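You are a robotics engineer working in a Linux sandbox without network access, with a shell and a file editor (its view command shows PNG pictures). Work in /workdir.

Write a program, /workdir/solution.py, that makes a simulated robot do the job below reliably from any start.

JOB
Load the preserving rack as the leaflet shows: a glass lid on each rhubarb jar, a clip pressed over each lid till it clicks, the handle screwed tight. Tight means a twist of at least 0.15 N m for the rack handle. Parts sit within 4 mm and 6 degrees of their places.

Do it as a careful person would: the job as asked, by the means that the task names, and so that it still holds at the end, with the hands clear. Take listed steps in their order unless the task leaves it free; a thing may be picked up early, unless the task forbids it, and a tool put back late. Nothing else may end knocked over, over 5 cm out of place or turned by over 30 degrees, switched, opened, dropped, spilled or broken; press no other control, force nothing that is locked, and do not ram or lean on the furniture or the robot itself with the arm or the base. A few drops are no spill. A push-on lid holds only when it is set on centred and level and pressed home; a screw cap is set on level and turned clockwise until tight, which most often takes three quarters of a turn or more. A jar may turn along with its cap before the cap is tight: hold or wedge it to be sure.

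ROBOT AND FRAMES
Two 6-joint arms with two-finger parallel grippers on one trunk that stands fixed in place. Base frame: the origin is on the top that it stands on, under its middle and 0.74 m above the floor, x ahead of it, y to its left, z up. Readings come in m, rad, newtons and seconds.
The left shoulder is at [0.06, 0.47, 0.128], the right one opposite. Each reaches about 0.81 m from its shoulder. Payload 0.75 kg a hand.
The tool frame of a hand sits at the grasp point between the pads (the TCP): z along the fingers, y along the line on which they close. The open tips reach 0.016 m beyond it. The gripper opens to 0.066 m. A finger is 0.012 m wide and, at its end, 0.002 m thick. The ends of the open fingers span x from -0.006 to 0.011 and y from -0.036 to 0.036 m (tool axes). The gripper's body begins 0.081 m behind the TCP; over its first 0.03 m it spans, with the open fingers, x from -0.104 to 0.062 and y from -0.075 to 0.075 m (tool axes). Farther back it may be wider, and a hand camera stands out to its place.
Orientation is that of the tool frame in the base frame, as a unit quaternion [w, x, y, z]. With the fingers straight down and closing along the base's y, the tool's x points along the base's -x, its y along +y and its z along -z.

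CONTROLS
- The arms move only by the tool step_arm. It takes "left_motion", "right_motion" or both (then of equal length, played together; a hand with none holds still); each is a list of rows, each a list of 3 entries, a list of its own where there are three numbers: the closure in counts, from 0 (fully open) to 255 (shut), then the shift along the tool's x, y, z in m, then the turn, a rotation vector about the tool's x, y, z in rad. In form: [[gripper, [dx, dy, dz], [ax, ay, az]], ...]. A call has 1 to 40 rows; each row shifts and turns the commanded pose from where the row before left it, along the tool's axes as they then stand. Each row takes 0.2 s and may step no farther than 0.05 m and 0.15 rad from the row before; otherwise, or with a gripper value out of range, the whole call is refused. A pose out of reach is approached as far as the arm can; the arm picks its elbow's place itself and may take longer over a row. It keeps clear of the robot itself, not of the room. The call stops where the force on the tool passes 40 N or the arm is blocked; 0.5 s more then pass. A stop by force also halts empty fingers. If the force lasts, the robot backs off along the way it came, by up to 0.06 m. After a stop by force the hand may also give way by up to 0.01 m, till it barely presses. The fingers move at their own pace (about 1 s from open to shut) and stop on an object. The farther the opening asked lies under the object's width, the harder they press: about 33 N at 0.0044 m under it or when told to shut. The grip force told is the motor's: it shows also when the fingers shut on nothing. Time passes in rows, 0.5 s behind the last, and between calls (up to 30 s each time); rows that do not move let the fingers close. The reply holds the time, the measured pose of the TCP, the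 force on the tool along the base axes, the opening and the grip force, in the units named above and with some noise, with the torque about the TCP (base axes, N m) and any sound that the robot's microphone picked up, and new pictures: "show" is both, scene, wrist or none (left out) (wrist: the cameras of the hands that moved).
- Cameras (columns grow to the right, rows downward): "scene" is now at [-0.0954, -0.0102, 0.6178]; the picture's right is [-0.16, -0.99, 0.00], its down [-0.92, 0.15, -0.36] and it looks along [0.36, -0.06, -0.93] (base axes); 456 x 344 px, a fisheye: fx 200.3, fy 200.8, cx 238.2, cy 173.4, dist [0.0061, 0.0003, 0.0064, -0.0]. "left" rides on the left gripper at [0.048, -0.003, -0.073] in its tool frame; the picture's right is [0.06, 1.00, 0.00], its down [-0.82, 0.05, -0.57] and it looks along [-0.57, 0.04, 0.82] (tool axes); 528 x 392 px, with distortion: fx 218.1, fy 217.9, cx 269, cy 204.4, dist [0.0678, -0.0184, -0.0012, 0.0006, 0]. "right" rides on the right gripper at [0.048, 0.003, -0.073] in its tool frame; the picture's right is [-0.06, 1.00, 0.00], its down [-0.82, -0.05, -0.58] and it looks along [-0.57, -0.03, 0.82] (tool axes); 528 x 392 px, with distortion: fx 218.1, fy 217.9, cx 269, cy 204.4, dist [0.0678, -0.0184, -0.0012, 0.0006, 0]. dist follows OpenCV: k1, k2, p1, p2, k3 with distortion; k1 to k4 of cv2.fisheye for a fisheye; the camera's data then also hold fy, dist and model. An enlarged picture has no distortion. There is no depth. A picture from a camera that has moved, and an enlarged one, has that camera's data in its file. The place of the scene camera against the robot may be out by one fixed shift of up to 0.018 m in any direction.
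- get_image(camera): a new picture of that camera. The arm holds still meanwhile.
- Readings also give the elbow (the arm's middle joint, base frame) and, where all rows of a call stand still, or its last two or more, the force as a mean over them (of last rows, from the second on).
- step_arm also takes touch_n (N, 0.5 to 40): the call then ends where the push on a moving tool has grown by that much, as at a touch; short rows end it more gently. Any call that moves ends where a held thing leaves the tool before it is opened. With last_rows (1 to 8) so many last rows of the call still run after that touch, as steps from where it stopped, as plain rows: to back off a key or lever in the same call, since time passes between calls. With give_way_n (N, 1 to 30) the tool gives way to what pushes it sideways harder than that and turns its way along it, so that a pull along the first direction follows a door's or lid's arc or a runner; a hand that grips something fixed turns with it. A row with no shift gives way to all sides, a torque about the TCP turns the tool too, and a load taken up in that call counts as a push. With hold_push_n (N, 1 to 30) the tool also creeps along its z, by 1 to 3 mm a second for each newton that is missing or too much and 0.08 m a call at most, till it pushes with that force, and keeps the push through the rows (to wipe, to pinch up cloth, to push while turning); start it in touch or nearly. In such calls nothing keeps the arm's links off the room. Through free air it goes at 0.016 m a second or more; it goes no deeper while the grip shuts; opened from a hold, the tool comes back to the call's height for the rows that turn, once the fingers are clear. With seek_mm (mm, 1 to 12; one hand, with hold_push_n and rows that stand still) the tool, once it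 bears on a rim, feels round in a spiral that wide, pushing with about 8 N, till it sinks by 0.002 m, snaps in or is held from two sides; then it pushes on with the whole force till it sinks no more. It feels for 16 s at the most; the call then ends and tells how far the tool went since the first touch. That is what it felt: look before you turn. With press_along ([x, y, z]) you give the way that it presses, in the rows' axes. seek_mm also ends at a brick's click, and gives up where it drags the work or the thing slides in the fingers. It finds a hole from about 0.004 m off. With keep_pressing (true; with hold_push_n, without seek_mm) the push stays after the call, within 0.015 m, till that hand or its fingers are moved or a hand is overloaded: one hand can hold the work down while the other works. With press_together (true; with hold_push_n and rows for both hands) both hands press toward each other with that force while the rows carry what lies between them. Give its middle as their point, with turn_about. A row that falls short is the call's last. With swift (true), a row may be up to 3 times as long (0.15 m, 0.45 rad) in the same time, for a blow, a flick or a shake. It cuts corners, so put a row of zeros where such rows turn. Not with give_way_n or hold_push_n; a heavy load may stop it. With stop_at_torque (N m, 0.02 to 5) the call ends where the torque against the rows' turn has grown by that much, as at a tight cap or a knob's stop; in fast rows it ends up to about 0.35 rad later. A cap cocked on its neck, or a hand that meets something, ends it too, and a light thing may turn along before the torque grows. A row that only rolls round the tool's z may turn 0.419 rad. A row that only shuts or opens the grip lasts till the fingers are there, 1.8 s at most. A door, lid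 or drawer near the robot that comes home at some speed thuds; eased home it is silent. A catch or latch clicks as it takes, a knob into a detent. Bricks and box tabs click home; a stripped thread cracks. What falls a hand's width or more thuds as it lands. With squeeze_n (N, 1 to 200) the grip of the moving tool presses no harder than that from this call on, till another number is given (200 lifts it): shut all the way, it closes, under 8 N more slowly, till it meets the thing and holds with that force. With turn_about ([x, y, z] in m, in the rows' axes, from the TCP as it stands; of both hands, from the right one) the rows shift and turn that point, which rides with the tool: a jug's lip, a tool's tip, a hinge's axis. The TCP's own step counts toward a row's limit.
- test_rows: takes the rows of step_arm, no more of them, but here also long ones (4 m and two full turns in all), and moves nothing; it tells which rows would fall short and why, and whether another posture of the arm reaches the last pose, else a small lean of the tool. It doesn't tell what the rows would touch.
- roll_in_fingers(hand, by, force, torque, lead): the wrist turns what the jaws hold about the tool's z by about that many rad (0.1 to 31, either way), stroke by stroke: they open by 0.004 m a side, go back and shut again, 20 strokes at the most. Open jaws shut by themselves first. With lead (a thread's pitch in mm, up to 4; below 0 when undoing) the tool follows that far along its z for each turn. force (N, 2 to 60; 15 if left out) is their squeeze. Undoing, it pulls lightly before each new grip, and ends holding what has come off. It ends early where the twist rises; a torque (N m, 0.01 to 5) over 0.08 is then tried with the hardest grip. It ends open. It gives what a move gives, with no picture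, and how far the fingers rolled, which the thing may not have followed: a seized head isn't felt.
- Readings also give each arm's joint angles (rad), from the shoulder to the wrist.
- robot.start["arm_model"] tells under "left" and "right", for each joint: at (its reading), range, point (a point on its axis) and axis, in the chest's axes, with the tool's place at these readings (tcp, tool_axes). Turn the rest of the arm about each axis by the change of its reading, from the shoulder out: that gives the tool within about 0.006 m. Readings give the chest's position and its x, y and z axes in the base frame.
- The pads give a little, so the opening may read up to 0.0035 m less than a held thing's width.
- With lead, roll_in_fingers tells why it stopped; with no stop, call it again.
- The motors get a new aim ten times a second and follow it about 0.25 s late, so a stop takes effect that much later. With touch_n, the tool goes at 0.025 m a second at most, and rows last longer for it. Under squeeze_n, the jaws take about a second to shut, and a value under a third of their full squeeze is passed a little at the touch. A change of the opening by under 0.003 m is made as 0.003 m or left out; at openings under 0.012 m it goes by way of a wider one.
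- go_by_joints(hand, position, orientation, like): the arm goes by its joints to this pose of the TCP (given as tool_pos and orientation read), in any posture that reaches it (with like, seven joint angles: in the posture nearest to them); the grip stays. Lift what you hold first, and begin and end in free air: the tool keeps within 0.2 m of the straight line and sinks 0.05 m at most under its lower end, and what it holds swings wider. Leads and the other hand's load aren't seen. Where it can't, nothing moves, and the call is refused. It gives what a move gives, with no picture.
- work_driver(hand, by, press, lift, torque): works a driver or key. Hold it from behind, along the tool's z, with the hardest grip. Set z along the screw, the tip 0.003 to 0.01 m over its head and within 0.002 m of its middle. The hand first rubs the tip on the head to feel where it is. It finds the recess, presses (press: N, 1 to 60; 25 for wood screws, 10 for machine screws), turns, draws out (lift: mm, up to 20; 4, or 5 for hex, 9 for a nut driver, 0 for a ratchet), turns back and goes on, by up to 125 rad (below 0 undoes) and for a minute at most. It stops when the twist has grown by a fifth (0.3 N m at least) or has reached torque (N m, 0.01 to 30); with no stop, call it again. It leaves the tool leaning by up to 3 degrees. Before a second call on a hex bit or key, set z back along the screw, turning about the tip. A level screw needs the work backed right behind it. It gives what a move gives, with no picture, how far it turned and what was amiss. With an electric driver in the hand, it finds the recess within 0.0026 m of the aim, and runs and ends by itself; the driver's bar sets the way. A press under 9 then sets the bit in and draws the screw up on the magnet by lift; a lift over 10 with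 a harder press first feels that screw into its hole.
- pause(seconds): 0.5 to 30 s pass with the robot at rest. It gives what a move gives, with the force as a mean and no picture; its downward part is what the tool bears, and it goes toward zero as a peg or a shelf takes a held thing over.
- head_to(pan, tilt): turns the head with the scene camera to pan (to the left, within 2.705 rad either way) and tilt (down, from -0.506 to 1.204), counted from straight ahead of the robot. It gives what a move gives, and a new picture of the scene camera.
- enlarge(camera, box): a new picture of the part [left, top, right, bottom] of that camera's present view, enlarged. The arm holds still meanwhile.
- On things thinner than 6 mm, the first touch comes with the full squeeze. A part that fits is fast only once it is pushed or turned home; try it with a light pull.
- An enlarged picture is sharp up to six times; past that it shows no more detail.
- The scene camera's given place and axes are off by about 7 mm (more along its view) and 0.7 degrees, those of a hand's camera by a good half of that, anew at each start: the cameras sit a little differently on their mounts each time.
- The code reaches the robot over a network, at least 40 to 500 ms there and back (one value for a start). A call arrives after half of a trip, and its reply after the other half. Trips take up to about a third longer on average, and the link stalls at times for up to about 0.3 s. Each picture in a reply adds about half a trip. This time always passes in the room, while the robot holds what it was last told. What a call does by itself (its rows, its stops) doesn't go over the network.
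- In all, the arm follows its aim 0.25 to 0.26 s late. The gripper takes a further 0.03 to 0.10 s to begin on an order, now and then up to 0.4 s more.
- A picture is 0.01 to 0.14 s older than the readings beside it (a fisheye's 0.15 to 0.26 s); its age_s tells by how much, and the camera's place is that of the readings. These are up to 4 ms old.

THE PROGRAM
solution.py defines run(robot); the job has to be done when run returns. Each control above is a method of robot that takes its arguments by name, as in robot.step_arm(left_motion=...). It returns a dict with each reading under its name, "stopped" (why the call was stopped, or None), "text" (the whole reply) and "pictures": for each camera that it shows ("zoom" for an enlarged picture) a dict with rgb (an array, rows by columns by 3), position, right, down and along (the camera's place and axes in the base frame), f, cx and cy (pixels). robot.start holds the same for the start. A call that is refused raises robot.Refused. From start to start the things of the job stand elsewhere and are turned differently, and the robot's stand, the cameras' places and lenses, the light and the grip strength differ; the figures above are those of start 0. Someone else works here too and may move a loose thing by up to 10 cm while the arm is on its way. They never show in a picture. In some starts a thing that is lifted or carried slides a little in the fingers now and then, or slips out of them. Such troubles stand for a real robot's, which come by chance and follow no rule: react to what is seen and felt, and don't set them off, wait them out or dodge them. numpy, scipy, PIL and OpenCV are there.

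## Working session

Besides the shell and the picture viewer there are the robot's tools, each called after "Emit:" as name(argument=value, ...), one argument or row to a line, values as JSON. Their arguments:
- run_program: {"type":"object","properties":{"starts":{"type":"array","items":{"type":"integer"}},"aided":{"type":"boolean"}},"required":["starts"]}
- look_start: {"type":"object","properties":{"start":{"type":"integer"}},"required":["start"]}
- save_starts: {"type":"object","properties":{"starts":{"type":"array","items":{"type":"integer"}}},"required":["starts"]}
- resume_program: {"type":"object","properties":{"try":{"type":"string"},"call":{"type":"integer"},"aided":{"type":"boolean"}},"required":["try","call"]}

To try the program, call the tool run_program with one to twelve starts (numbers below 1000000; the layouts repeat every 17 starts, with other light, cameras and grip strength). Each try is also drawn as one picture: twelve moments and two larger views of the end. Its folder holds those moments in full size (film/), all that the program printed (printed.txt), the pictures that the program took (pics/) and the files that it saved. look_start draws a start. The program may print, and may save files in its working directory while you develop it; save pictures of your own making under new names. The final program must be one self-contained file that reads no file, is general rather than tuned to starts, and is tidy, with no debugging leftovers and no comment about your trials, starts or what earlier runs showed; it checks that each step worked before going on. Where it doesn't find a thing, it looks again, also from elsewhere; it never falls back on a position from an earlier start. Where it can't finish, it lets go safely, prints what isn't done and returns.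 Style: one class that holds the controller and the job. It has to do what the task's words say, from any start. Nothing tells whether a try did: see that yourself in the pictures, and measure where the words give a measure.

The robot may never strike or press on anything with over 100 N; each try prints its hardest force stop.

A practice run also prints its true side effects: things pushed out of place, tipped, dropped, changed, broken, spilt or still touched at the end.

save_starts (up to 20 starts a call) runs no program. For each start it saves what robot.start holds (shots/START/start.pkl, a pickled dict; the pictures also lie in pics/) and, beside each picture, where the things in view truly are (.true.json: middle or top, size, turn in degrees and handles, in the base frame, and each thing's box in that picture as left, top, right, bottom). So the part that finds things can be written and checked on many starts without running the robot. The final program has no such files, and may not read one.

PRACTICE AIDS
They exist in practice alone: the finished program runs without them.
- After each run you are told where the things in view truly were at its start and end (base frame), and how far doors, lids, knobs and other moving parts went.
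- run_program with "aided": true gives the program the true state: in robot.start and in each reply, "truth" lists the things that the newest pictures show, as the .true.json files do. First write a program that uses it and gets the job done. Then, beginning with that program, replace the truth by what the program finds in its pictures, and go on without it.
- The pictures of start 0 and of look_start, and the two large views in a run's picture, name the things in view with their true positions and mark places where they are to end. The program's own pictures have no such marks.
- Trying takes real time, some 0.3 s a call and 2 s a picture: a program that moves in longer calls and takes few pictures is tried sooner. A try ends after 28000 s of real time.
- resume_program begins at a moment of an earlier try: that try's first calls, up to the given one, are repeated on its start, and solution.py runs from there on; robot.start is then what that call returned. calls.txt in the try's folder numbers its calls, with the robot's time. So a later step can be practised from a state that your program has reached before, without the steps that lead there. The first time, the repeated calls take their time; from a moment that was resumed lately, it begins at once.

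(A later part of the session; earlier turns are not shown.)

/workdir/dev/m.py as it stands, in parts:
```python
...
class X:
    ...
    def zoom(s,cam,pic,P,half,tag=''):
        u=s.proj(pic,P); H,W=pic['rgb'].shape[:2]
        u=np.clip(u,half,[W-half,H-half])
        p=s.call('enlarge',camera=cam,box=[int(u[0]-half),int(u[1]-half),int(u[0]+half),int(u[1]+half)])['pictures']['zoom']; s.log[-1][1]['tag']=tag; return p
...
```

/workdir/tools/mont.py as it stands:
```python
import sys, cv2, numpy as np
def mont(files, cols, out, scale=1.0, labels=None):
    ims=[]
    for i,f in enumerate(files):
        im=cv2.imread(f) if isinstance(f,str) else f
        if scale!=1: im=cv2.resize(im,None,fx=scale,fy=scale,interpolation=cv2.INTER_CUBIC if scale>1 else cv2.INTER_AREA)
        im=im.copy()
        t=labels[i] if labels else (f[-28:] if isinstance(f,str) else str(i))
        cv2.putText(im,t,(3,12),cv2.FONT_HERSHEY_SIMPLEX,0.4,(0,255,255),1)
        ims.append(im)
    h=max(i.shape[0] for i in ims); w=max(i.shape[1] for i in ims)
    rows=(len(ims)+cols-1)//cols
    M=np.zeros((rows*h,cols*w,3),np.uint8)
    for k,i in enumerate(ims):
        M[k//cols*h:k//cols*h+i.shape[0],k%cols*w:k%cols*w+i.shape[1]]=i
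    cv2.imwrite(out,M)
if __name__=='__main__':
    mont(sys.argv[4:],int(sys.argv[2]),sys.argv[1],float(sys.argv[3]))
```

Emit:
run_program(
  starts=[3,28,19,24],
  aided=true,
)

```text
start 3: the program crashed; ended at 359 s after 235 calls; force stops 0; side effects: none; picture: runs/022_start3/film.png
truly, at the start (base frame, m): preserving rack middle [0.374, 0.111, 0.014], turned 60.0 degrees; rhubarb jar middle [0.159, -0.107, 0.047], turned 48.0 degrees; glass lid middle [0.582, 0.156, 0.018], turned 39.0 degrees; rhubarb jar middle [0.249, -0.06, 0.047], turned 16.0 degrees; glass lid middle [0.647, 0.222, 0.018], turned 39.0 degrees; rhubarb jar middle [0.207, -0.214, 0.047], turned 61.0 degrees; glass lid middle [0.522, 0.23, 0.018], turned 39.0 degrees; rhubarb jar middle [0.302, -0.157, 0.047], turned 28.0 degrees; glass lid middle [0.587, 0.296, 0.018], turned 39.0 degrees; spring clip middle [0.746, 0.263, 0.029], turned 43.0 degrees; spring clip middle [0.707, 0.311, 0.029], turned 34.0 degrees; spring clip middle [0.668, 0.36, 0.029], turned 41.0 degrees; spring clip middle [0.629, 0.408, 0.029], turned 36.0 degrees; rack handle middle [0.052, -0.129, 0.08], turned 36.0 degrees; preserving rack leaflet middle [0.257, 0.342, 0.133], turned 37.0 degrees; lid board middle [0.606, 0.285, 0.005], turned 39.0 degrees
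truly, at the end (base frame, m): preserving rack middle [0.374, 0.111, 0.014], turned 60.0 degrees; rhubarb jar middle [0.359, 0.172, 0.045], turned 77.0 degrees; glass lid middle [0.582, 0.156, 0.018], turned 39.0 degrees; rhubarb jar middle [0.436, 0.128, 0.045], turned 45.0 degrees; glass lid middle [0.647, 0.222, 0.018], turned 39.0 degrees; rhubarb jar middle [0.391, 0.048, 0.045], turned 79.0 degrees; glass lid middle [0.468, 0.212, 0.017], turned 28.0 degrees; rhubarb jar middle [0.314, 0.094, 0.045], turned 55.0 degrees; glass lid middle [0.587, 0.296, 0.018], turned 39.0 degrees; spring clip middle [0.746, 0.263, 0.029], turned 43.0 degrees; spring clip middle [0.707, 0.311, 0.029], turned 34.0 degrees; spring clip middle [0.668, 0.36, 0.029], turned 41.0 degrees; spring clip middle [0.629, 0.408, 0.029], turned 36.0 degrees; rack handle middle [0.052, -0.129, 0.08], turned 36.0 degrees; lid board middle [0.606, 0.285, 0.005], turned 39.0 degrees; citrus press lever middle [0.631, 0.786, 0.386], turned to 80.0 degrees (shut 80.0, open 0.0)
truly, parts that move: citrus press lever turns from 80 (shut) to 0 (open) degrees: 80 at the start, 80 to 80 on the way, 80 at the end
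At 346 s: the lid slipped out of the fingers.
Traceback (most recent call last):
  File "solution.py", line 1399, in run
    try: s.run()
         ~~~~~^^
  File "solution.py", line 1332, in run
    while steps and self.attempt(steps[0][1], self.start_afresh):
                    ~~~~~~~~~~~~^^^^^^^^^^^^^^^^^^^^^^^^^^^^^^^^
  File "solution.py", line 1319, in attempt
    recover()
    ~~~~~~~^^
  File "solution.py", line 1312, in start_afresh
    self.survey()
    ~~~~~~~~~~~^^
  File "solution.py", line 903, in survey
    found += sightings(view, [new_part(of_kind, middle + BOARD * UP) for of_kind in kinds], grid(0.16, 0.005),
             ~~~~~~~~~^^^^^^^^^^^^^^^^^^^^^^^^^^^^^^^^^^^^^^^^^^^^^^^^^^^^^^^^^^^^^^^^^^^^^^^^^^^^^^^^^^^^^^^^
  File "solution.py", line 508, in sightings
    shift, spin, quality = track(view, edges, body[0].p, [step, step, 0.004, 0.01, 0.01, 0.1])
                           ~~~~~^^^^^^^^^^^^^^^^^^^^^^^^^^^^^^^^^^^^^^^^^^^^^^^^^^^^^^^^^^^^^^
  File "solution.py", line 482, in track
    offsets, sure = nearest_edges(view, pixels, normals, edges[:, CUE], reach)
                    ~~~~~~~~~~~~~^^^^^^^^^^^^^^^^^^^^^^^^^^^^^^^^^^^^^^^^^^^^^
  File "solution.py", line 458, in nearest_edges
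    strength, score = edge_response(view, pixels + offsets[:, None, None] * normals, normals, cue, 1.0)
                      ~~~~~~~~~~~~~^^^^^^^^^^^^^^^^^^^^^^^^^^^^^^^^^^^^^^^^^^^^^^^^^^^^^^^^^^^^^^^^^^^^
  File "solution.py", line 428, in edge_response
    gx, gy = [cv2.remap(slope, pixels.astype(np.float32), None, cv2.INTER_LINEAR) for slope in view.slopes[blur]]
              ~~~~~~~~~^^^^^^^^^^^^^^^^^^^^^^^^^^^^^^^^^^^^^^^^^^^^^^^^^^^^^^^^^^
cv2.error: OpenCV(4.12.0) /io/opencv/modules/imgproc/src/imgwarp.cpp:1703: error: (-215:Assertion failed) !_map1.empty() in function 'remap'

start 28: the program crashed; ended at 702 s after 527 calls; force stops 0; side effects: none; picture: runs/022_start28/film.png
truly, at the start (base frame, m): preserving rack middle [0.354, 0.132, 0.014], turned 37.0 degrees; rhubarb jar middle [0.17, -0.12, 0.047], turned 52.0 degrees; glass lid middle [0.617, 0.137, 0.018], turned 44.0 degrees; rhubarb jar middle [0.256, -0.067, 0.047], turned 20.0 degrees; glass lid middle [0.676, 0.208, 0.018], turned 44.0 degrees; rhubarb jar middle [0.225, -0.224, 0.047], turned 65.0 degrees; glass lid middle [0.551, 0.206, 0.018], turned 44.0 degrees; rhubarb jar middle [0.315, -0.161, 0.047], turned 32.0 degrees; glass lid middle [0.611, 0.276, 0.018], turned 44.0 degrees; spring clip middle [0.772, 0.257, 0.029], turned 48.0 degrees; spring clip middle [0.729, 0.302, 0.029], turned 39.0 degrees; spring clip middle [0.686, 0.347, 0.029], turned 46.0 degrees; spring clip middle [0.644, 0.392, 0.029], turned 41.0 degrees; rack handle middle [0.064, -0.149, 0.08], turned 40.0 degrees; preserving rack leaflet middle [0.196, 0.294, 0.133], turned 40.0 degrees; lid board middle [0.631, 0.267, 0.005], turned 44.0 degrees
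truly, at the end (base frame, m): preserving rack middle [0.354, 0.132, 0.014], turned 37.0 degrees; rhubarb jar middle [0.419, 0.124, 0.045], turned 93.0 degrees; glass lid middle [0.361, 0.195, 0.085], turned 32.0 degrees; rhubarb jar middle [0.362, 0.195, 0.045], turned 48.0 degrees; glass lid middle [0.419, 0.123, 0.085], turned 14.0 degrees; rhubarb jar middle [0.346, 0.068, 0.045], turned 80.0 degrees; glass lid middle [0.29, 0.139, 0.085], turned 16.0 degrees; rhubarb jar middle [0.29, 0.14, 0.045], turned 64.0 degrees; glass lid middle [0.346, 0.067, 0.085], turned 4.0 degrees; spring clip middle [0.772, 0.257, 0.029], turned 48.0 degrees; spring clip middle [0.362, 0.195, 0.088], turned 39.0 degrees; spring clip middle [0.346, 0.068, 0.088], turned 38.0 degrees; spring clip middle [0.29, 0.14, 0.088], turned 40.0 degrees; rack handle middle [0.064, -0.149, 0.08], turned 40.0 degrees; lid board middle [0.631, 0.267, 0.005], turned 44.0 degrees; jar board middle [0.199, -0.154, 0.025], turned 40.0 degrees
At 692 s: the clip is not where it was.
Traceback (most recent call last):
  File "solution.py", line 1399, in run
    try: s.run()
         ~~~~~^^
  File "solution.py", line 1332, in run
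    while steps and self.attempt(steps[0][1], self.start_afresh):
                    ~~~~~~~~~~~~^^^^^^^^^^^^^^^^^^^^^^^^^^^^^^^^
  File "solution.py", line 1319, in attempt
    recover()
    ~~~~~~~^^
  File "solution.py", line 1312, in start_afresh
    self.survey()
    ~~~~~~~~~~~^^
  File "solution.py", line 903, in survey
    found += sightings(view, [new_part(of_kind, middle + BOARD * UP) for of_kind in kinds], grid(0.16, 0.005),
             ~~~~~~~~~^^^^^^^^^^^^^^^^^^^^^^^^^^^^^^^^^^^^^^^^^^^^^^^^^^^^^^^^^^^^^^^^^^^^^^^^^^^^^^^^^^^^^^^^
  File "solution.py", line 508, in sightings
    shift, spin, quality = track(view, edges, body[0].p, [step, step, 0.004, 0.01, 0.01, 0.1])
                           ~~~~~^^^^^^^^^^^^^^^^^^^^^^^^^^^^^^^^^^^^^^^^^^^^^^^^^^^^^^^^^^^^^^
  File "solution.py", line 482, in track
    offsets, sure = nearest_edges(view, pixels, normals, edges[:, CUE], reach)
                    ~~~~~~~~~~~~~^^^^^^^^^^^^^^^^^^^^^^^^^^^^^^^^^^^^^^^^^^^^^
  File "solution.py", line 458, in nearest_edges
    strength, score = edge_response(view, pixels + offsets[:, None, None] * normals, normals, cue, 1.0)
                      ~~~~~~~~~~~~~^^^^^^^^^^^^^^^^^^^^^^^^^^^^^^^^^^^^^^^^^^^^^^^^^^^^^^^^^^^^^^^^^^^^
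  File "solution.py", line 428, in edge_response
    gx, gy = [cv2.remap(slope, pixels.astype(np.float32), None, cv2.INTER_LINEAR) for slope in view.slopes[blur]]
              ~~~~~~~~~^^^^^^^^^^^^^^^^^^^^^^^^^^^^^^^^^^^^^^^^^^^^^^^^^^^^^^^^^^
cv2.error: OpenCV(4.12.0) /io/opencv/modules/imgproc/src/imgwarp.cpp:1703: error: (-215:Assertion failed) !_map1.empty() in function 'remap'

start 19: the program crashed; ended at 152 s after 88 calls; force stops 0; side effects: none; picture: runs/022_start19/film.png
truly, at the start (base frame, m): preserving rack middle [0.349, 0.106, 0.014], turned 28.0 degrees; rhubarb jar middle [0.176, -0.117, 0.047], turned 57.0 degrees; glass lid middle [0.614, 0.136, 0.018], turned 51.0 degrees; rhubarb jar middle [0.257, -0.057, 0.047], turned 25.0 degrees; glass lid middle [0.665, 0.214, 0.018], turned 51.0 degrees; rhubarb jar middle [0.24, -0.216, 0.047], turned 70.0 degrees; glass lid middle [0.541, 0.196, 0.018], turned 51.0 degrees; rhubarb jar middle [0.324, -0.146, 0.047], turned 37.0 degrees; glass lid middle [0.591, 0.273, 0.018], turned 51.0 degrees; spring clip middle [0.753, 0.275, 0.029], turned 55.0 degrees; spring clip middle [0.705, 0.314, 0.029], turned 46.0 degrees; spring clip middle [0.657, 0.353, 0.029], turned 53.0 degrees; spring clip middle [0.608, 0.392, 0.029], turned 48.0 degrees; rack handle middle [0.073, -0.156, 0.08], turned 45.0 degrees; preserving rack leaflet middle [0.225, 0.237, 0.148], turned 59.0 degrees; lid board middle [0.612, 0.267, 0.005], turned 51.0 degrees
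truly, at the end (base frame, m): preserving rack middle [0.349, 0.106, 0.014], turned 28.0 degrees; rhubarb jar middle [0.144, -0.208, 0.047], turned 62.0 degrees; glass lid middle [0.614, 0.136, 0.018], turned 51.0 degrees; rhubarb jar middle [0.37, 0.167, 0.045], turned 45.0 degrees; glass lid middle [0.665, 0.214, 0.018], turned 51.0 degrees; rhubarb jar middle [0.24, -0.216, 0.047], turned 70.0 degrees; glass lid middle [0.541, 0.196, 0.018], turned 51.0 degrees; rhubarb jar middle [0.324, -0.146, 0.047], turned 37.0 degrees; glass lid middle [0.591, 0.273, 0.018], turned 51.0 degrees; spring clip middle [0.753, 0.275, 0.029], turned 55.0 degrees; spring clip middle [0.705, 0.314, 0.029], turned 46.0 degrees; spring clip middle [0.657, 0.353, 0.029], turned 53.0 degrees; spring clip middle [0.608, 0.392, 0.029], turned 48.0 degrees; rack handle middle [0.073, -0.156, 0.08], turned 45.0 degrees; lid board middle [0.612, 0.267, 0.005], turned 51.0 degrees; jar board middle [0.208, -0.149, 0.025], turned 45.0 degrees
At 141 s: the jar is not where it was.
Traceback (most recent call last):
  File "solution.py", line 1399, in run
    try: s.run()
         ~~~~~^^
  File "solution.py", line 1332, in run
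    while steps and self.attempt(steps[0][1], self.start_afresh):
                    ~~~~~~~~~~~~^^^^^^^^^^^^^^^^^^^^^^^^^^^^^^^^
  File "solution.py", line 1319, in attempt
    recover()
    ~~~~~~~^^
  File "solution.py", line 1312, in start_afresh
    self.survey()
    ~~~~~~~~~~~^^
  File "solution.py", line 903, in survey
    found += sightings(view, [new_part(of_kind, middle + BOARD * UP) for of_kind in kinds], grid(0.16, 0.005),
             ~~~~~~~~~^^^^^^^^^^^^^^^^^^^^^^^^^^^^^^^^^^^^^^^^^^^^^^^^^^^^^^^^^^^^^^^^^^^^^^^^^^^^^^^^^^^^^^^^
  File "solution.py", line 508, in sightings
    shift, spin, quality = track(view, edges, body[0].p, [step, step, 0.004, 0.01, 0.01, 0.1])
                           ~~~~~^^^^^^^^^^^^^^^^^^^^^^^^^^^^^^^^^^^^^^^^^^^^^^^^^^^^^^^^^^^^^^
  File "solution.py", line 482, in track
    offsets, sure = nearest_edges(view, pixels, normals, edges[:, CUE], reach)
                    ~~~~~~~~~~~~~^^^^^^^^^^^^^^^^^^^^^^^^^^^^^^^^^^^^^^^^^^^^^
  File "solution.py", line 458, in nearest_edges
    strength, score = edge_response(view, pixels + offsets[:, None, None] * normals, normals, cue, 1.0)
                      ~~~~~~~~~~~~~^^^^^^^^^^^^^^^^^^^^^^^^^^^^^^^^^^^^^^^^^^^^^^^^^^^^^^^^^^^^^^^^^^^^
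  File "solution.py", line 428, in edge_response
    gx, gy = [cv2.remap(slope, pixels.astype(np.float32), None, cv2.INTER_LINEAR) for slope in view.slopes[blur]]
              ~~~~~~~~~^^^^^^^^^^^^^^^^^^^^^^^^^^^^^^^^^^^^^^^^^^^^^^^^^^^^^^^^^^
cv2.error: OpenCV(4.12.0) /io/opencv/modules/imgproc/src/imgwarp.cpp:1703: error: (-215:Assertion failed) !_map1.empty() in function 'remap'

start 24: the program ran to its end; ended at 1142 s after 676 calls; force stops 0; side effects: none; picture: runs/022_start24/film.png
truly, at the start (base frame, m): preserving rack middle [0.321, 0.105, 0.014], turned 45.0 degrees; rhubarb jar middle [0.171, -0.116, 0.047], turned 56.0 degrees; glass lid middle [0.604, 0.164, 0.018], turned 44.0 degrees; rhubarb jar middle [0.253, -0.056, 0.047], turned 24.0 degrees; glass lid middle [0.662, 0.235, 0.018], turned 44.0 degrees; rhubarb jar middle [0.234, -0.215, 0.047], turned 69.0 degrees; glass lid middle [0.537, 0.232, 0.018], turned 44.0 degrees; rhubarb jar middle [0.319, -0.145, 0.047], turned 36.0 degrees; glass lid middle [0.596, 0.303, 0.018], turned 44.0 degrees; spring clip middle [0.757, 0.286, 0.029], turned 48.0 degrees; spring clip middle [0.713, 0.33, 0.029], turned 39.0 degrees; spring clip middle [0.67, 0.375, 0.029], turned 46.0 degrees; spring clip middle [0.627, 0.419, 0.029], turned 41.0 degrees; rack handle middle [0.068, -0.154, 0.08], turned 44.0 degrees; preserving rack leaflet middle [0.184, 0.303, 0.133], turned 35.0 degrees; lid board middle [0.615, 0.295, 0.005], turned 44.0 degrees
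truly, at the end (base frame, m): preserving rack middle [0.321, 0.105, 0.014], turned 45.0 degrees; rhubarb jar middle [0.386, 0.105, 0.045], turned 86.0 degrees; glass lid middle [0.322, 0.169, 0.085], turned 23.0 degrees; rhubarb jar middle [0.322, 0.169, 0.045], turned 43.0 degrees; glass lid middle [0.386, 0.105, 0.085], turned 13.0 degrees; rhubarb jar middle [0.321, 0.042, 0.045], turned 91.0 degrees; glass lid middle [0.259, 0.106, 0.085], turned 2.0 degrees; rhubarb jar middle [0.258, 0.105, 0.045], turned 53.0 degrees; glass lid middle [0.322, 0.043, 0.085], turned 6.0 degrees; spring clip middle [0.386, 0.105, 0.088], turned 47.0 degrees; spring clip middle [0.322, 0.169, 0.088], turned 44.0 degrees; spring clip middle [0.321, 0.042, 0.088], turned 48.0 degrees; spring clip middle [0.258, 0.105, 0.088], turned 44.0 degrees; rack handle middle [0.38, 0.051, 0.016], turned 48.0 degrees; preserving rack leaflet middle [0.182, 0.307, 0.133], turned 37.0 degrees; jar board middle [0.202, -0.148, 0.025], turned 44.0 degrees
At 882 s: the handle does not sit right.
At 953 s: no handle is in sight.
At 1021 s: no handle is in sight.
At 1089 s: no handle is in sight.
Not done: setting the handle on, screwing the handle tight.
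```

```bash
cd /workdir; cat > tools/n.sh <<'E'
#!/bin/sh
# n.sh run from to : notes without glides
awk -v a=$2 -v b=$3 '$1>=a && $1<=b' /workdir/runs/$1/notes.txt | grep -v "  glide" | cut -c1-${4:-170}
E
chmod +x tools/n.sh; grep -E "DONE|TROUBLE" runs/022_start24/notes.txt | cut -c1-150 | tr '\n' ';'; echo; a=$(grep "DONE clip 4" runs/022_start24/notes.txt | cut -d' ' -f1); tools/n.sh 022_start24 $a $((a+62)); echo; tools/n.sh 022_start28 505 530 | head -20
```

```text
43 DONE finding the parts t 105;73 DONE jar 1 t 144;96 DONE jar 2 t 178;143 DONE jar 3 t 250;194 DONE jar 4 t 327;217 DONE lid 1 t 360;253 DONE lid 2 t 409;284 DONE lid 3 t 450;337 DONE lid 4 t 518;373 DONE clip 1 t 573;428 DONE clip 2 t 656;490 DONE clip 3 t 744;550 DONE clip 4 t 835;584 TROUBLE the handle does not sit right ['load'];608 TROUBLE no handle is in sight ['load', 'take'];632 TROUBLE no handle is in sight ['load', 'take'];656 TROUBLE no handle is in sight ['load', 'take'];
550 DONE clip 4 t 835
553 group [-3. -6. -0.]
553 locate handle shift [ 0.7  3.4 -4.8] turn [-0.  -0.4  0. ] q 0.34 skew [ 0.1 -0.2 -0. ]
555 locate handle shift [ 0.1 -0.  -0.4] turn [ 0.1 -0.2 -0. ] q 0.40 skew [-0.1 -0.2 -0. ]
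558 grip handle 0.0303 28.0
560 held handle shift [2.2 0.1 0.5] turn [-0.4  0.1  0.2] q 0.40 skew [-0.2 -0.2 -0. ]
562 held handle shift [-0.8 -0.1  0.4] turn [-0.1  0.2  0.1] q 0.28 skew [-0.2 -0.2 -0. ]
562 locate rack shift [-0.2 -0.3 -0.2] turn [ 0.2  0.2 -0.1] q 0.49 skew [-0.2 -0.2 -0. ]
562 locate rack shift [-0.2 -0.3 -0.2] turn [ 0.2  0.2 -0.1] q 0.49 skew [-0.2 -0.2 -0. ]
568 held handle shift [ 0.1 -0.2  0.1] turn [-0.1  0.   0.1] q 0.26 skew [-0.2 -0.4 -0. ]
568 locate rack shift [ 0.3 -0.  -0.2] turn [-0.1 -0.3  0.4] q 0.48 skew [-0.2 -0.4 -0. ]
568 locate rack shift [ 0.3 -0.  -0.2] turn [-0.1 -0.3  0.4] q 0.48 skew [-0.2 -0.4 -0. ]
570 held handle shift [ 0.  -0.   0.1] turn [ 0.1  0.1 -0. ] q 0.27 skew [-0.3 -0.3 -0. ]
570 locate rack shift [0.3 0.  0. ] turn [-0.1 -0.   0.1] q 0.48 skew [-0.3 -0.3 -0. ]
570 locate rack shift [0.3 0.  0. ] turn [-0.1 -0.   0.1] q 0.48 skew [-0.3 -0.3 -0. ]
576 TRUE true [0.323, 0.104] foot 0.027 yaw 88.0 tilt 0 true [0.321, 0.105] foot 0.0 yaw 45.0 tilt 0
576 over handle [-0.5  0.   6.7] tilt 0.1
578 lowered 4.9
580 TRUE true [0.324, 0.103] foot 0.025 yaw 88.0 tilt 0 true [0.321, 0.105] foot 0.0 yaw 45.0 tilt 0
580 down handle [ 1.2 -1.5  4.9] tilt 0.4
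584 locate rack shift [-0.6  0.3  0.2] turn [0.2 0.  0.2] q 0.49 skew [-0.3 -0.2 -0. ]
584 locate rack shift [-0.6  0.3  0.2] turn [0.2 0.  0.2] q 0.49 skew [-0.3 -0.2 -0. ]
584 locate handle shift [0.2 7.6 1.8] turn [-1.5  3.3 -0. ] q 0.16 skew [-0.3 -0.3 -0. ]
584 inspect handle [0.2 7.6 1.8] [3.7 0. ] 0.16 true [0.38, 0.051] foot -0.007 yaw 48.0 tilt 89
584 TROUBLE the handle does not sit right ['load']
597 survey 0.47 [314.3 108.3 -11.9] {'jar': 0, 'lid': 0, 'clip': 0, 'handle': 1}
600 survey 0.47 [314.3 108.3 -11.9] {'jar': 0, 'lid': 0, 'clip': 0, 'handle': 1}
603 survey 0.47 [314.3 108.3 -11.9] {'jar': 0, 'lid': 0, 'clip': 0, 'handle': 1}
606 survey 0.47 [314.3 108.3 -11.9] {'jar': 0, 'lid': 0, 'clip': 0, 'handle': 1}
608 locate rack shift [ 7.  -5.2  8.7] turn [ 0.1  0.4 -0.6] q 0.44 skew [-0.3 -0.3 -0. ]
608 locate rack shift [ 7.  -5.2  8.7] turn [ 0.1  0.4 -0.6] q 0.44 skew [-0.3 -0.3 -0. ]
608 locate handle shift [10.1 -5.  -3.6] turn [-1.4 -0.5 -0.4] q 0.14 skew [-0.1 -0.5 -0. ]
608 inspect handle [10.1 -5.  -3.6] [1.5 0. ] 0.14 true [0.38, 0.051] foot -0.007 yaw 48.0 tilt 89
608 TROUBLE no handle is in sight ['load', 'take']

505 TEXT heard: snap
505 pressed 14 True
509 locate rack shift [-0.4 -0.   0.2] turn [-0.2 -0.1  0.1] q 0.55 skew [-2.8 -0.2 -0. ]
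509 locate rack shift [-0.4 -0.   0.2] turn [-0.2 -0.1  0.1] q 0.55 skew [-2.8 -0.2 -0. ]
509 locate clip shift [-0.   0.4 -0.1] turn [-0.2  0.1  1. ] q 0.56 skew [-2.8 -0.1 -0. ]
509 inspect clip [-0.   0.4 -0.1] [0.3 0.6] 0.56 true [0.362, 0.195] foot 0.068 yaw 39.0 tilt 0
510 DONE clip 3 t 687
513 group [24. 45.  0.]
513 locate clip shift [3.2 2.4 9.6] turn [-0.4 -0.8 -0.1] q 0.28 skew [-2.8 -0.1 -0. ]
513 TROUBLE the clip is not where it was ['load', 'take', 'bring_near', 'pick', 'reach_for', 'locate']
```

```bash
cd /workdir; ls runs/022_start24/pics | awk -F_ '$1>=570 && $1<=600' | grep png | tr '\n' ' '; python3 - <<'E'
import cv2,glob,sys
sys.path.insert(0,'/workdir/tools')
from mont import mont
z=[f for f in sorted(glob.glob('/workdir/runs/022_start24/pics/*zoom.png')) if cv2.imread(f).shape[1]>500][:2]
a=[cv2.imread(f) for f in z]+[cv2.resize(cv2.imread('/workdir/runs/'+f),(528,392),interpolation=cv2.INTER_AREA) for f in ('022_start24/v570_held_handle.jpg','022_start28/v513_locate_clip.jpg')]
mont(a,2,'/workdir/view/a.png')
E
grep -E "group|found|locate clip" runs/022_start28/notes.txt | cut -c1-120 | grep -A1 -E "group|found clip" | grep -E "clip|group" | tail -32
```

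```text
570_left.png 572_left.png 579_left.png 595_left.png 599_left.png 37   found clip 0.67 [705.6 306.8   9.6]
37   found clip 0.63 [749.7 263.4   8. ]
37   found clip 0.63 [621.5 394.9   9.6]
37   found clip 0.61 [664.3 351.2   8.7]
45 group [ 15. -15.  -0.]
68 group [-3.  0. -0.]
96 group [ 6.  3. -0.]
116 group [ 3. -3. -0.]
147 group [-6.  3. -0.]
166 group [ 3. -3. -0.]
193 group [15. -9.  0.]
214 group [ 9.  0. -0.]
244 group [ 3. -3. -0.]
266 group [ 3.  0. -0.]
289 group [-3.  0. -0.]
313 group [0. 3. 0.]
342 group [ 0. -3. -0.]
342 locate clip shift [-2.4  4.6 -0.7] turn [-0.1  0.1 -1.9] q 0.60 skew [-2.8 -0.4 -0. ]
364 group [0. 0. 0.]
364 locate clip shift [0.1 0.4 2.6] turn [ 0.2 -0.1  0.4] q 0.62 skew [-2.6 -0.5 -0. ]
395 group [-15.  12.   0.]
395 locate clip shift [ 8.5 -7.7 -1.2] turn [-0.1  0.2 -1.3] q 0.59 skew [-3.3 -0.5 -0. ]
423 group [0. 3. 0.]
423 locate clip shift [ 0.8 -2.4  1.9] turn [-0.1  0.   1. ] q 0.61 skew [-3.2 -0.6 -0. ]
457 group [ 15. -21.  -0.]
457 locate clip shift [-6.3  7.5 -3.6] turn [ 0.1 -0.2 -1.7] q 0.55 skew [-2.9 -1.  -0. ]
483 group [3. 6. 0.]
483 locate clip shift [1.5 0.6 2.3] turn [-0.2 -0.   0.5] q 0.65 skew [-3.3 -0.8 -0. ]
513 group [24. 45.  0.]
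513 locate clip shift [3.2 2.4 9.6] turn [-0.4 -0.8 -0.1] q 0.28 skew [-2.8 -0.1 -0. ]
```

View /workdir/view/a.png

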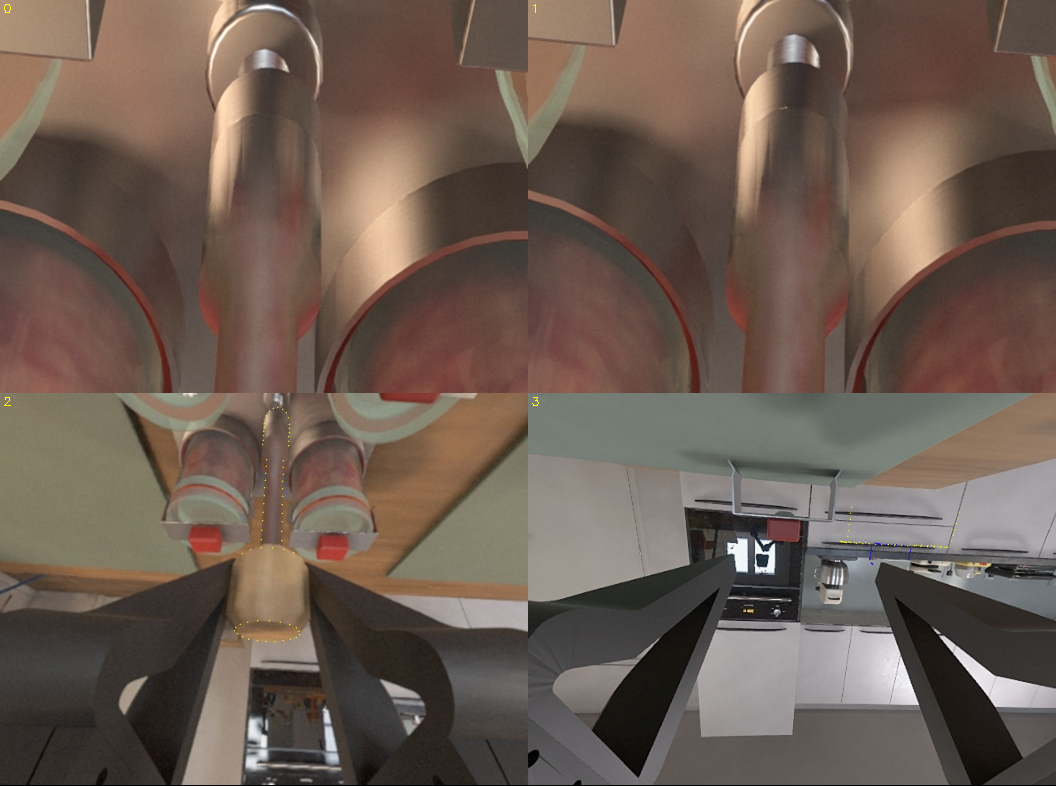

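```bash
cd /workdir; awk '$1>=571 && $1<=581' runs/022_start24/notes.txt | cut -c1-150; python3 - <<'E'
import re,glob
for f in sorted(glob.glob('/workdir/runs/022_*/notes.txt')):
    L=open(f).read().split('\n'); print(f[-18:-10])
    for i,l in enumerate(L):
        if ' lowered ' in l:
            j=i-1; o=[]
            while 'glide' in L[j] or 'heard' in L[j]:
                if 'glide' in L[j]:
                    v=[[float(x) for x in m.split()] for m in re.findall(r'\[([^\]]*)\]',L[j])]; o.append('%.0f:(%.1f %.1f %.1f)'%(v[0][2],*v[1]))
                j-=1
            if 'start24' in f or 'start19' in f: print('  ',L[j].split()[1:3],*o[::-1][-6:],l.split()[-1])
E
```

```text
571   glide l [ -0.2   0.1 -12.3] err [ 0.4 -0.7  0.6] trim [ 0.9 -2.2  0.1 -7.  -0.7  6.7] F [ 0.9 -0.3  3.9]
572   glide l [-0.3  0.5 -0.1] err [-0.4 -0.4 -1.6] trim [ 0.5 -3.8 -2.4 -2.7  0.9  4. ] F [ 1.3 -1.8  2.8]
573   glide l [0.4 0.5 0.3] err [-0.5 -0.4 -0.6] trim [ 1.  -4.5 -2.3 -1.  -2.1  1.4] F [-2.8  1.4  2.2]
574   glide l [0.6 0.3 0.3] err [-0.2 -0.1 -0.3] trim [ 0.3 -4.2 -3.4  2.3 -1.5 -1.1] F [ 0.  -0.6  2.6]
576 TRUE true [0.323, 0.104] foot 0.027 yaw 88.0 tilt 0 true [0.321, 0.105] foot 0.0 yaw 45.0 tilt 0
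576 over handle [-0.5  0.   6.7] tilt 0.1
577   glide l [ 0.   0.  -3.7] err [0.9 0.1 2. ] trim [ 0.3 -4.2 -3.4  2.3 -1.5 -1.1] F [-0.1  0.   5.7]
578   glide l [-0.9 -0.1 -3. ] err [1.3 0.2 3. ] trim [ 0.3 -4.2 -3.4  2.3 -1.5 -1.1] F [ 0.5 -0.8  5.8]
578 lowered 4.9
580 TRUE true [0.324, 0.103] foot 0.025 yaw 88.0 tilt 0 true [0.321, 0.105] foot 0.0 yaw 45.0 tilt 0
580 down handle [ 1.2 -1.5  4.9] tilt 0.4
_start19
   ['grip', 'leaflet'] -8:(0.6 0.2 0.0) -3:(0.6 0.4 0.8) -3:(0.5 0.4 0.8) -3:(-0.2 0.9 0.8) -3:(0.1 0.9 1.8) -3:(0.2 0.1 1.8) -3.7
   ['over', 'jar'] -8:(0.1 -0.4 1.0) -8:(0.4 -0.4 0.7) -7:(0.1 -0.3 0.9) -3:(0.6 -0.4 1.0) -3:(0.7 -0.4 2.5) 1.4
_start24
   ['grip', 'leaflet'] -8:(0.1 -0.1 -4.0) -8:(0.2 -0.1 -2.6) -8:(-0.6 0.1 0.3) -3:(-0.9 0.2 1.0) -3:(-0.8 0.8 -0.9) -3:(-0.4 0.8 -1.7) -6.5
   ['over', 'jar'] -8:(-3.5 -0.4 -0.3) -8:(-1.5 0.8 0.1) -8:(-1.7 0.2 2.1) -3:(-1.6 0.2 1.0) -3:(-1.7 0.2 0.8) -3:(-1.4 0.2 2.4) 0.3
   ['over', 'jar'] -8:(0.1 0.4 -0.4) -8:(0.5 0.5 -0.3) -5:(0.1 0.4 0.0) -3:(0.4 0.4 0.0) -3:(1.5 0.5 3.0) 0.0
   ['held', 'jar'] -6:(0.5 0.3 -0.3) -3:(0.5 0.4 -0.1) -3:(0.8 0.4 0.5) -3:(1.3 0.3 2.9) 6.0
   ['over', 'jar'] -8:(0.2 -0.8 0.2) -8:(0.0 -0.1 -0.2) -8:(0.1 0.0 0.0) -3:(0.1 0.0 1.0) -3:(0.3 0.1 3.0) 1.0
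   ['held', 'jar'] -5:(-0.6 0.3 0.4) -3:(-0.3 0.2 1.7) -3:(-0.5 0.1 2.0) -3:(-0.3 0.2 0.8) -3:(-0.0 0.1 1.6) -3:(0.1 0.0 2.9) 6.4
   ['over', 'jar'] -8:(-0.3 0.2 -0.3) -8:(-0.0 0.1 -0.8) -5:(0.1 0.1 -0.8) -3:(-0.3 0.4 0.9) -3:(0.0 0.4 2.9) -0.0
   ['over', 'lid'] -8:(0.1 0.3 -0.4) -3:(-0.4 -0.1 -0.3) -3:(-0.1 0.0 2.6) -0.5
   ['over', 'lid'] -8:(-1.9 -0.5 1.5) -3:(-1.7 -0.3 2.1) -3:(-1.8 -0.4 0.3) -3:(-1.2 -0.4 0.9) -3:(-1.4 -0.2 1.6) -3:(-1.3 -0.2 3.0) -1.1
   ['over', 'lid'] -6:(0.6 0.0 2.2) -3:(0.2 -0.1 0.8) -3:(0.4 0.2 1.7) -3:(-0.0 0.1 1.7) -3:(0.5 -0.2 2.8) 0.2
   ['held', 'lid'] -5:(-1.4 -0.1 -1.8) -3:(-0.1 0.2 -0.1) -3:(1.5 0.2 1.1) -3:(0.5 -0.8 -0.9) -3:(0.4 -0.6 1.8) -3:(0.6 -0.6 2.9) 0.0
   ['over', 'lid'] -6:(1.0 -0.1 1.7) -3:(1.3 -0.2 1.0) -3:(0.7 -0.2 1.4) -3:(0.4 -0.3 1.7) -3:(0.9 -0.2 2.0) -3:(1.0 -0.1 2.7) -1.5
   ['over', 'clip'] -8:(0.7 0.3 0.5) -8:(1.4 0.4 1.1) -6:(1.1 0.4 1.3) -3:(1.4 0.5 1.4) -3:(0.6 0.5 1.1) -3:(0.9 0.6 2.6) 0.4
   ['held', 'clip'] -6:(0.6 -0.3 0.9) -3:(-0.1 -0.2 1.8) -3:(-0.3 -0.3 2.6) 11.4
   ['over', 'clip'] -8:(-0.2 -0.8 -2.0) -8:(-0.2 0.2 -3.4) -6:(0.0 0.2 -1.4) -3:(-0.4 0.0 -1.2) -3:(0.2 0.1 2.5) -3.1
   ['held', 'clip'] -5:(-0.4 -0.2 -1.0) -3:(-0.2 -0.5 -0.7) -3:(-0.3 -0.8 -0.8) -3:(-0.7 -1.0 -0.3) -3:(-0.5 -1.1 2.5) -0.3
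   ['over', 'clip'] -8:(-0.9 0.4 -0.7) -8:(-0.4 0.2 -1.1) -8:(-0.4 -0.6 -0.8) -3:(-1.2 -0.5 -1.2) -3:(-0.3 -0.2 2.3) 0.9
   ['held', 'clip'] -3:(-1.0 -0.4 -3.8) -3:(-0.1 0.4 -2.7) -3:(0.6 0.4 0.6) -3:(0.8 0.2 2.8) -0.1
   ['over', 'clip'] -8:(-0.6 1.5 1.1) -8:(0.1 1.4 0.7) -8:(-0.4 0.4 0.3) -3:(0.1 0.4 -0.1) -3:(0.3 0.3 0.4) -3:(0.7 0.2 2.7) -2.3
   ['over', 'handle'] -4:(0.9 0.1 2.0) -3:(1.3 0.2 3.0) 4.9
   ['grip', 'leaflet'] -8:(1.1 0.4 -1.3) -8:(0.6 -0.2 -1.7) -8:(-0.1 0.2 -1.7) -5:(0.2 0.1 -0.9) -3:(0.8 -0.4 0.7) -3:(1.7 -0.0 2.5) 0.1
_start28
2_start3
```

```bash
cd /workdir; for r in 3 28 19 24; do echo "== $r"; grep -E "inspect|pressed|lens|leaflet q|survey|wide|place" runs/022_start$r/notes.txt | cut -c1-120 | awk '{$1="";print}' | tr -s ' ' | head -$([ $r = 24 ] && echo 26 || echo 9); done; tail -4 runs/022_start24/notes.txt | cut -c1-150
```

```text
== 3
 lens 0.52 [-1.3 1.4 -3.1]
 lens 0.62 [-6.5 0.7 5. ]
 leaflet q 0.50 [262. 339.4 27.9] [37. 1.] true [0.257, 0.342] foot 0.0 yaw 37.0 tilt 0
 survey 0.45 [375.9 109.1 -5.8] {'jar': 0, 'lid': 0, 'clip': 0, 'handle': 0}
 lens 0.64 [-1. 2.2 -2.9]
 inspect jar [ 0.3 -0.6 0.8] [1.7 0. ] 0.55 true [0.436, 0.128] foot 0.007 yaw 45.0 tilt 0
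 inspect jar [-0.4 -0.8 3.3] [1.5 0. ] 0.53 true [0.359, 0.172] foot 0.007 yaw 77.0 tilt 0
 inspect jar [0.2 0.2 1.3] [0.8 0. ] 0.53 true [0.314, 0.094] foot 0.007 yaw 55.0 tilt 0
 inspect jar [ 0.5 -2.1 -0.5] [1.1 0. ] 0.54 true [0.391, 0.048] foot 0.007 yaw 79.0 tilt 0
== 28
 lens 0.66 [ 1.9 -4.1 -2.2]
 lens 0.55 [-5.9 -2.6 11.6]
 leaflet q 0.48 [184.6 304.1 17.2] [40.5 0.3] true [0.196, 0.294] foot 0.0 yaw 40.0 tilt 0
 survey 0.45 [340.6 141.9 -5.5] {'jar': 0, 'lid': 0, 'clip': 0, 'handle': 0}
 lens 0.67 [ 2.1 -4.6 -2.6]
 inspect jar [ 0.1 -0.5 1.2] [0.9 0. ] 0.56 true [0.363, 0.194] foot 0.007 yaw 50.0 tilt 0
 inspect jar [0.5 0.2 0.1] [0.5 0. ] 0.57 true [0.419, 0.124] foot 0.007 yaw 93.0 tilt 0
 inspect jar [ 0.4 -0.6 1.1] [0.9 0. ] 0.53 true [0.292, 0.14] foot 0.007 yaw 62.0 tilt 0
 inspect jar [-0.4 -1.3 0.3] [0.4 0. ] 0.56 true [0.346, 0.068] foot 0.007 yaw 80.0 tilt 0
== 19
 lens 0.6 [-4. 1.3 2.4]
 lens 0.44 [-4.5 2.7 1.9]
 leaflet q 0.44 [252. 222.9 31.9] [58.9 10.7] true [0.225, 0.237] foot 0.0 yaw 59.0 tilt 10
 survey 0.39 [357.1 101.5 -10. ] {'jar': 0, 'lid': 0, 'clip': 0, 'handle': 0}
 lens 0.66 [-4.3 1.4 2.3]
 inspect jar [0.3 0.3 1.1] [0.9 0. ] 0.52 true [0.37, 0.167] foot 0.007 yaw 45.0 tilt 0
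== 24
 lens 0.51 [ 2.3 0. -0.3]
 lens 0.55 [-5.8 1.6 4.7]
 leaflet q 0.47 [171.8 303.2 6.5] [35.4 0.5] true [0.184, 0.303] foot 0.0 yaw 35.0 tilt 0
 survey 0.38 [307.1 106.1 -3.8] {'jar': 0, 'lid': 0, 'clip': 0, 'handle': 0}
 lens 0.5 [ 2.2 -0.2 -0.6]
 inspect jar [-1.3 0.4 0.8] [1.1 0. ] 0.48 true [0.32, 0.169] foot 0.007 yaw 45.0 tilt 0
 inspect jar [ 0.3 -0.9 0.4] [0.6 0. ] 0.53 true [0.386, 0.105] foot 0.007 yaw 87.0 tilt 0
 inspect jar [-0.2 -0.6 1.2] [0.8 0. ] 0.52 true [0.258, 0.104] foot 0.007 yaw 56.0 tilt 0
 inspect jar [ 0.1 -0.2 0.1] [0.5 0. ] 0.53 true [0.322, 0.041] foot 0.007 yaw 90.0 tilt 0
 inspect lid [-0.2 -0.3 -1.5] [0.9 0. ] 0.6 true [0.257, 0.104] foot 0.076 yaw 4.0 tilt 0
 inspect lid [ 1.2 0. -2.7] [0.3 0. ] 0.56 true [0.323, 0.042] foot 0.076 yaw 5.0 tilt 0
 inspect lid [-0.2 -0.4 -0.4] [0.2 0. ] 0.61 true [0.319, 0.169] foot 0.076 yaw 24.0 tilt 0
 inspect lid [ 0. 0.6 -3.1] [0.8 0. ] 0.57 true [0.384, 0.107] foot 0.076 yaw 12.0 tilt 0
 pressed 14 False
 pressed 22 True
 inspect clip [-0.2 1.5 1.6] [0.1 1.8] 0.45 true [0.258, 0.105] foot 0.068 yaw 44.0 tilt 0
 pressed 14 False
 pressed 22 True
 wide 0.32 [68.9 63. 1.3]
 inspect clip [-0.9 -0.3 -1.8] [0.3 2.7] 0.49 true [0.321, 0.042] foot 0.068 yaw 48.0 tilt 0
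 pressed 14 False
 pressed 22 True
 inspect clip [-0.3 -0. 1.2] [0.8 0.7] 0.43 true [0.322, 0.169] foot 0.068 yaw 44.0 tilt 0
 pressed 14 False
 pressed 22 True
 wide 0.31 [ 1. -0.5 0.3]
670 lowered 0.1
672   glide l [-21.9 -10.5  37.9] err [-0.   1.8 -1. ] trim [-8.   6.5 -5.5 -3.9  5.9 -9.2] F [ 5.3  3.3 -9.1]
674   glide l [ 0.  0. 30.] err [-0.8 -1.8  0.3] trim [-8.   6.5 -5.5 -3.9  5.9 -9.2] F [ 4.8  3.3 -9.2]
676 leaflet q 0.46 [168.7 307.5   1.3] [37.1  0.5] true [0.182, 0.307] foot 0.0 yaw 37.0 tilt 0
```

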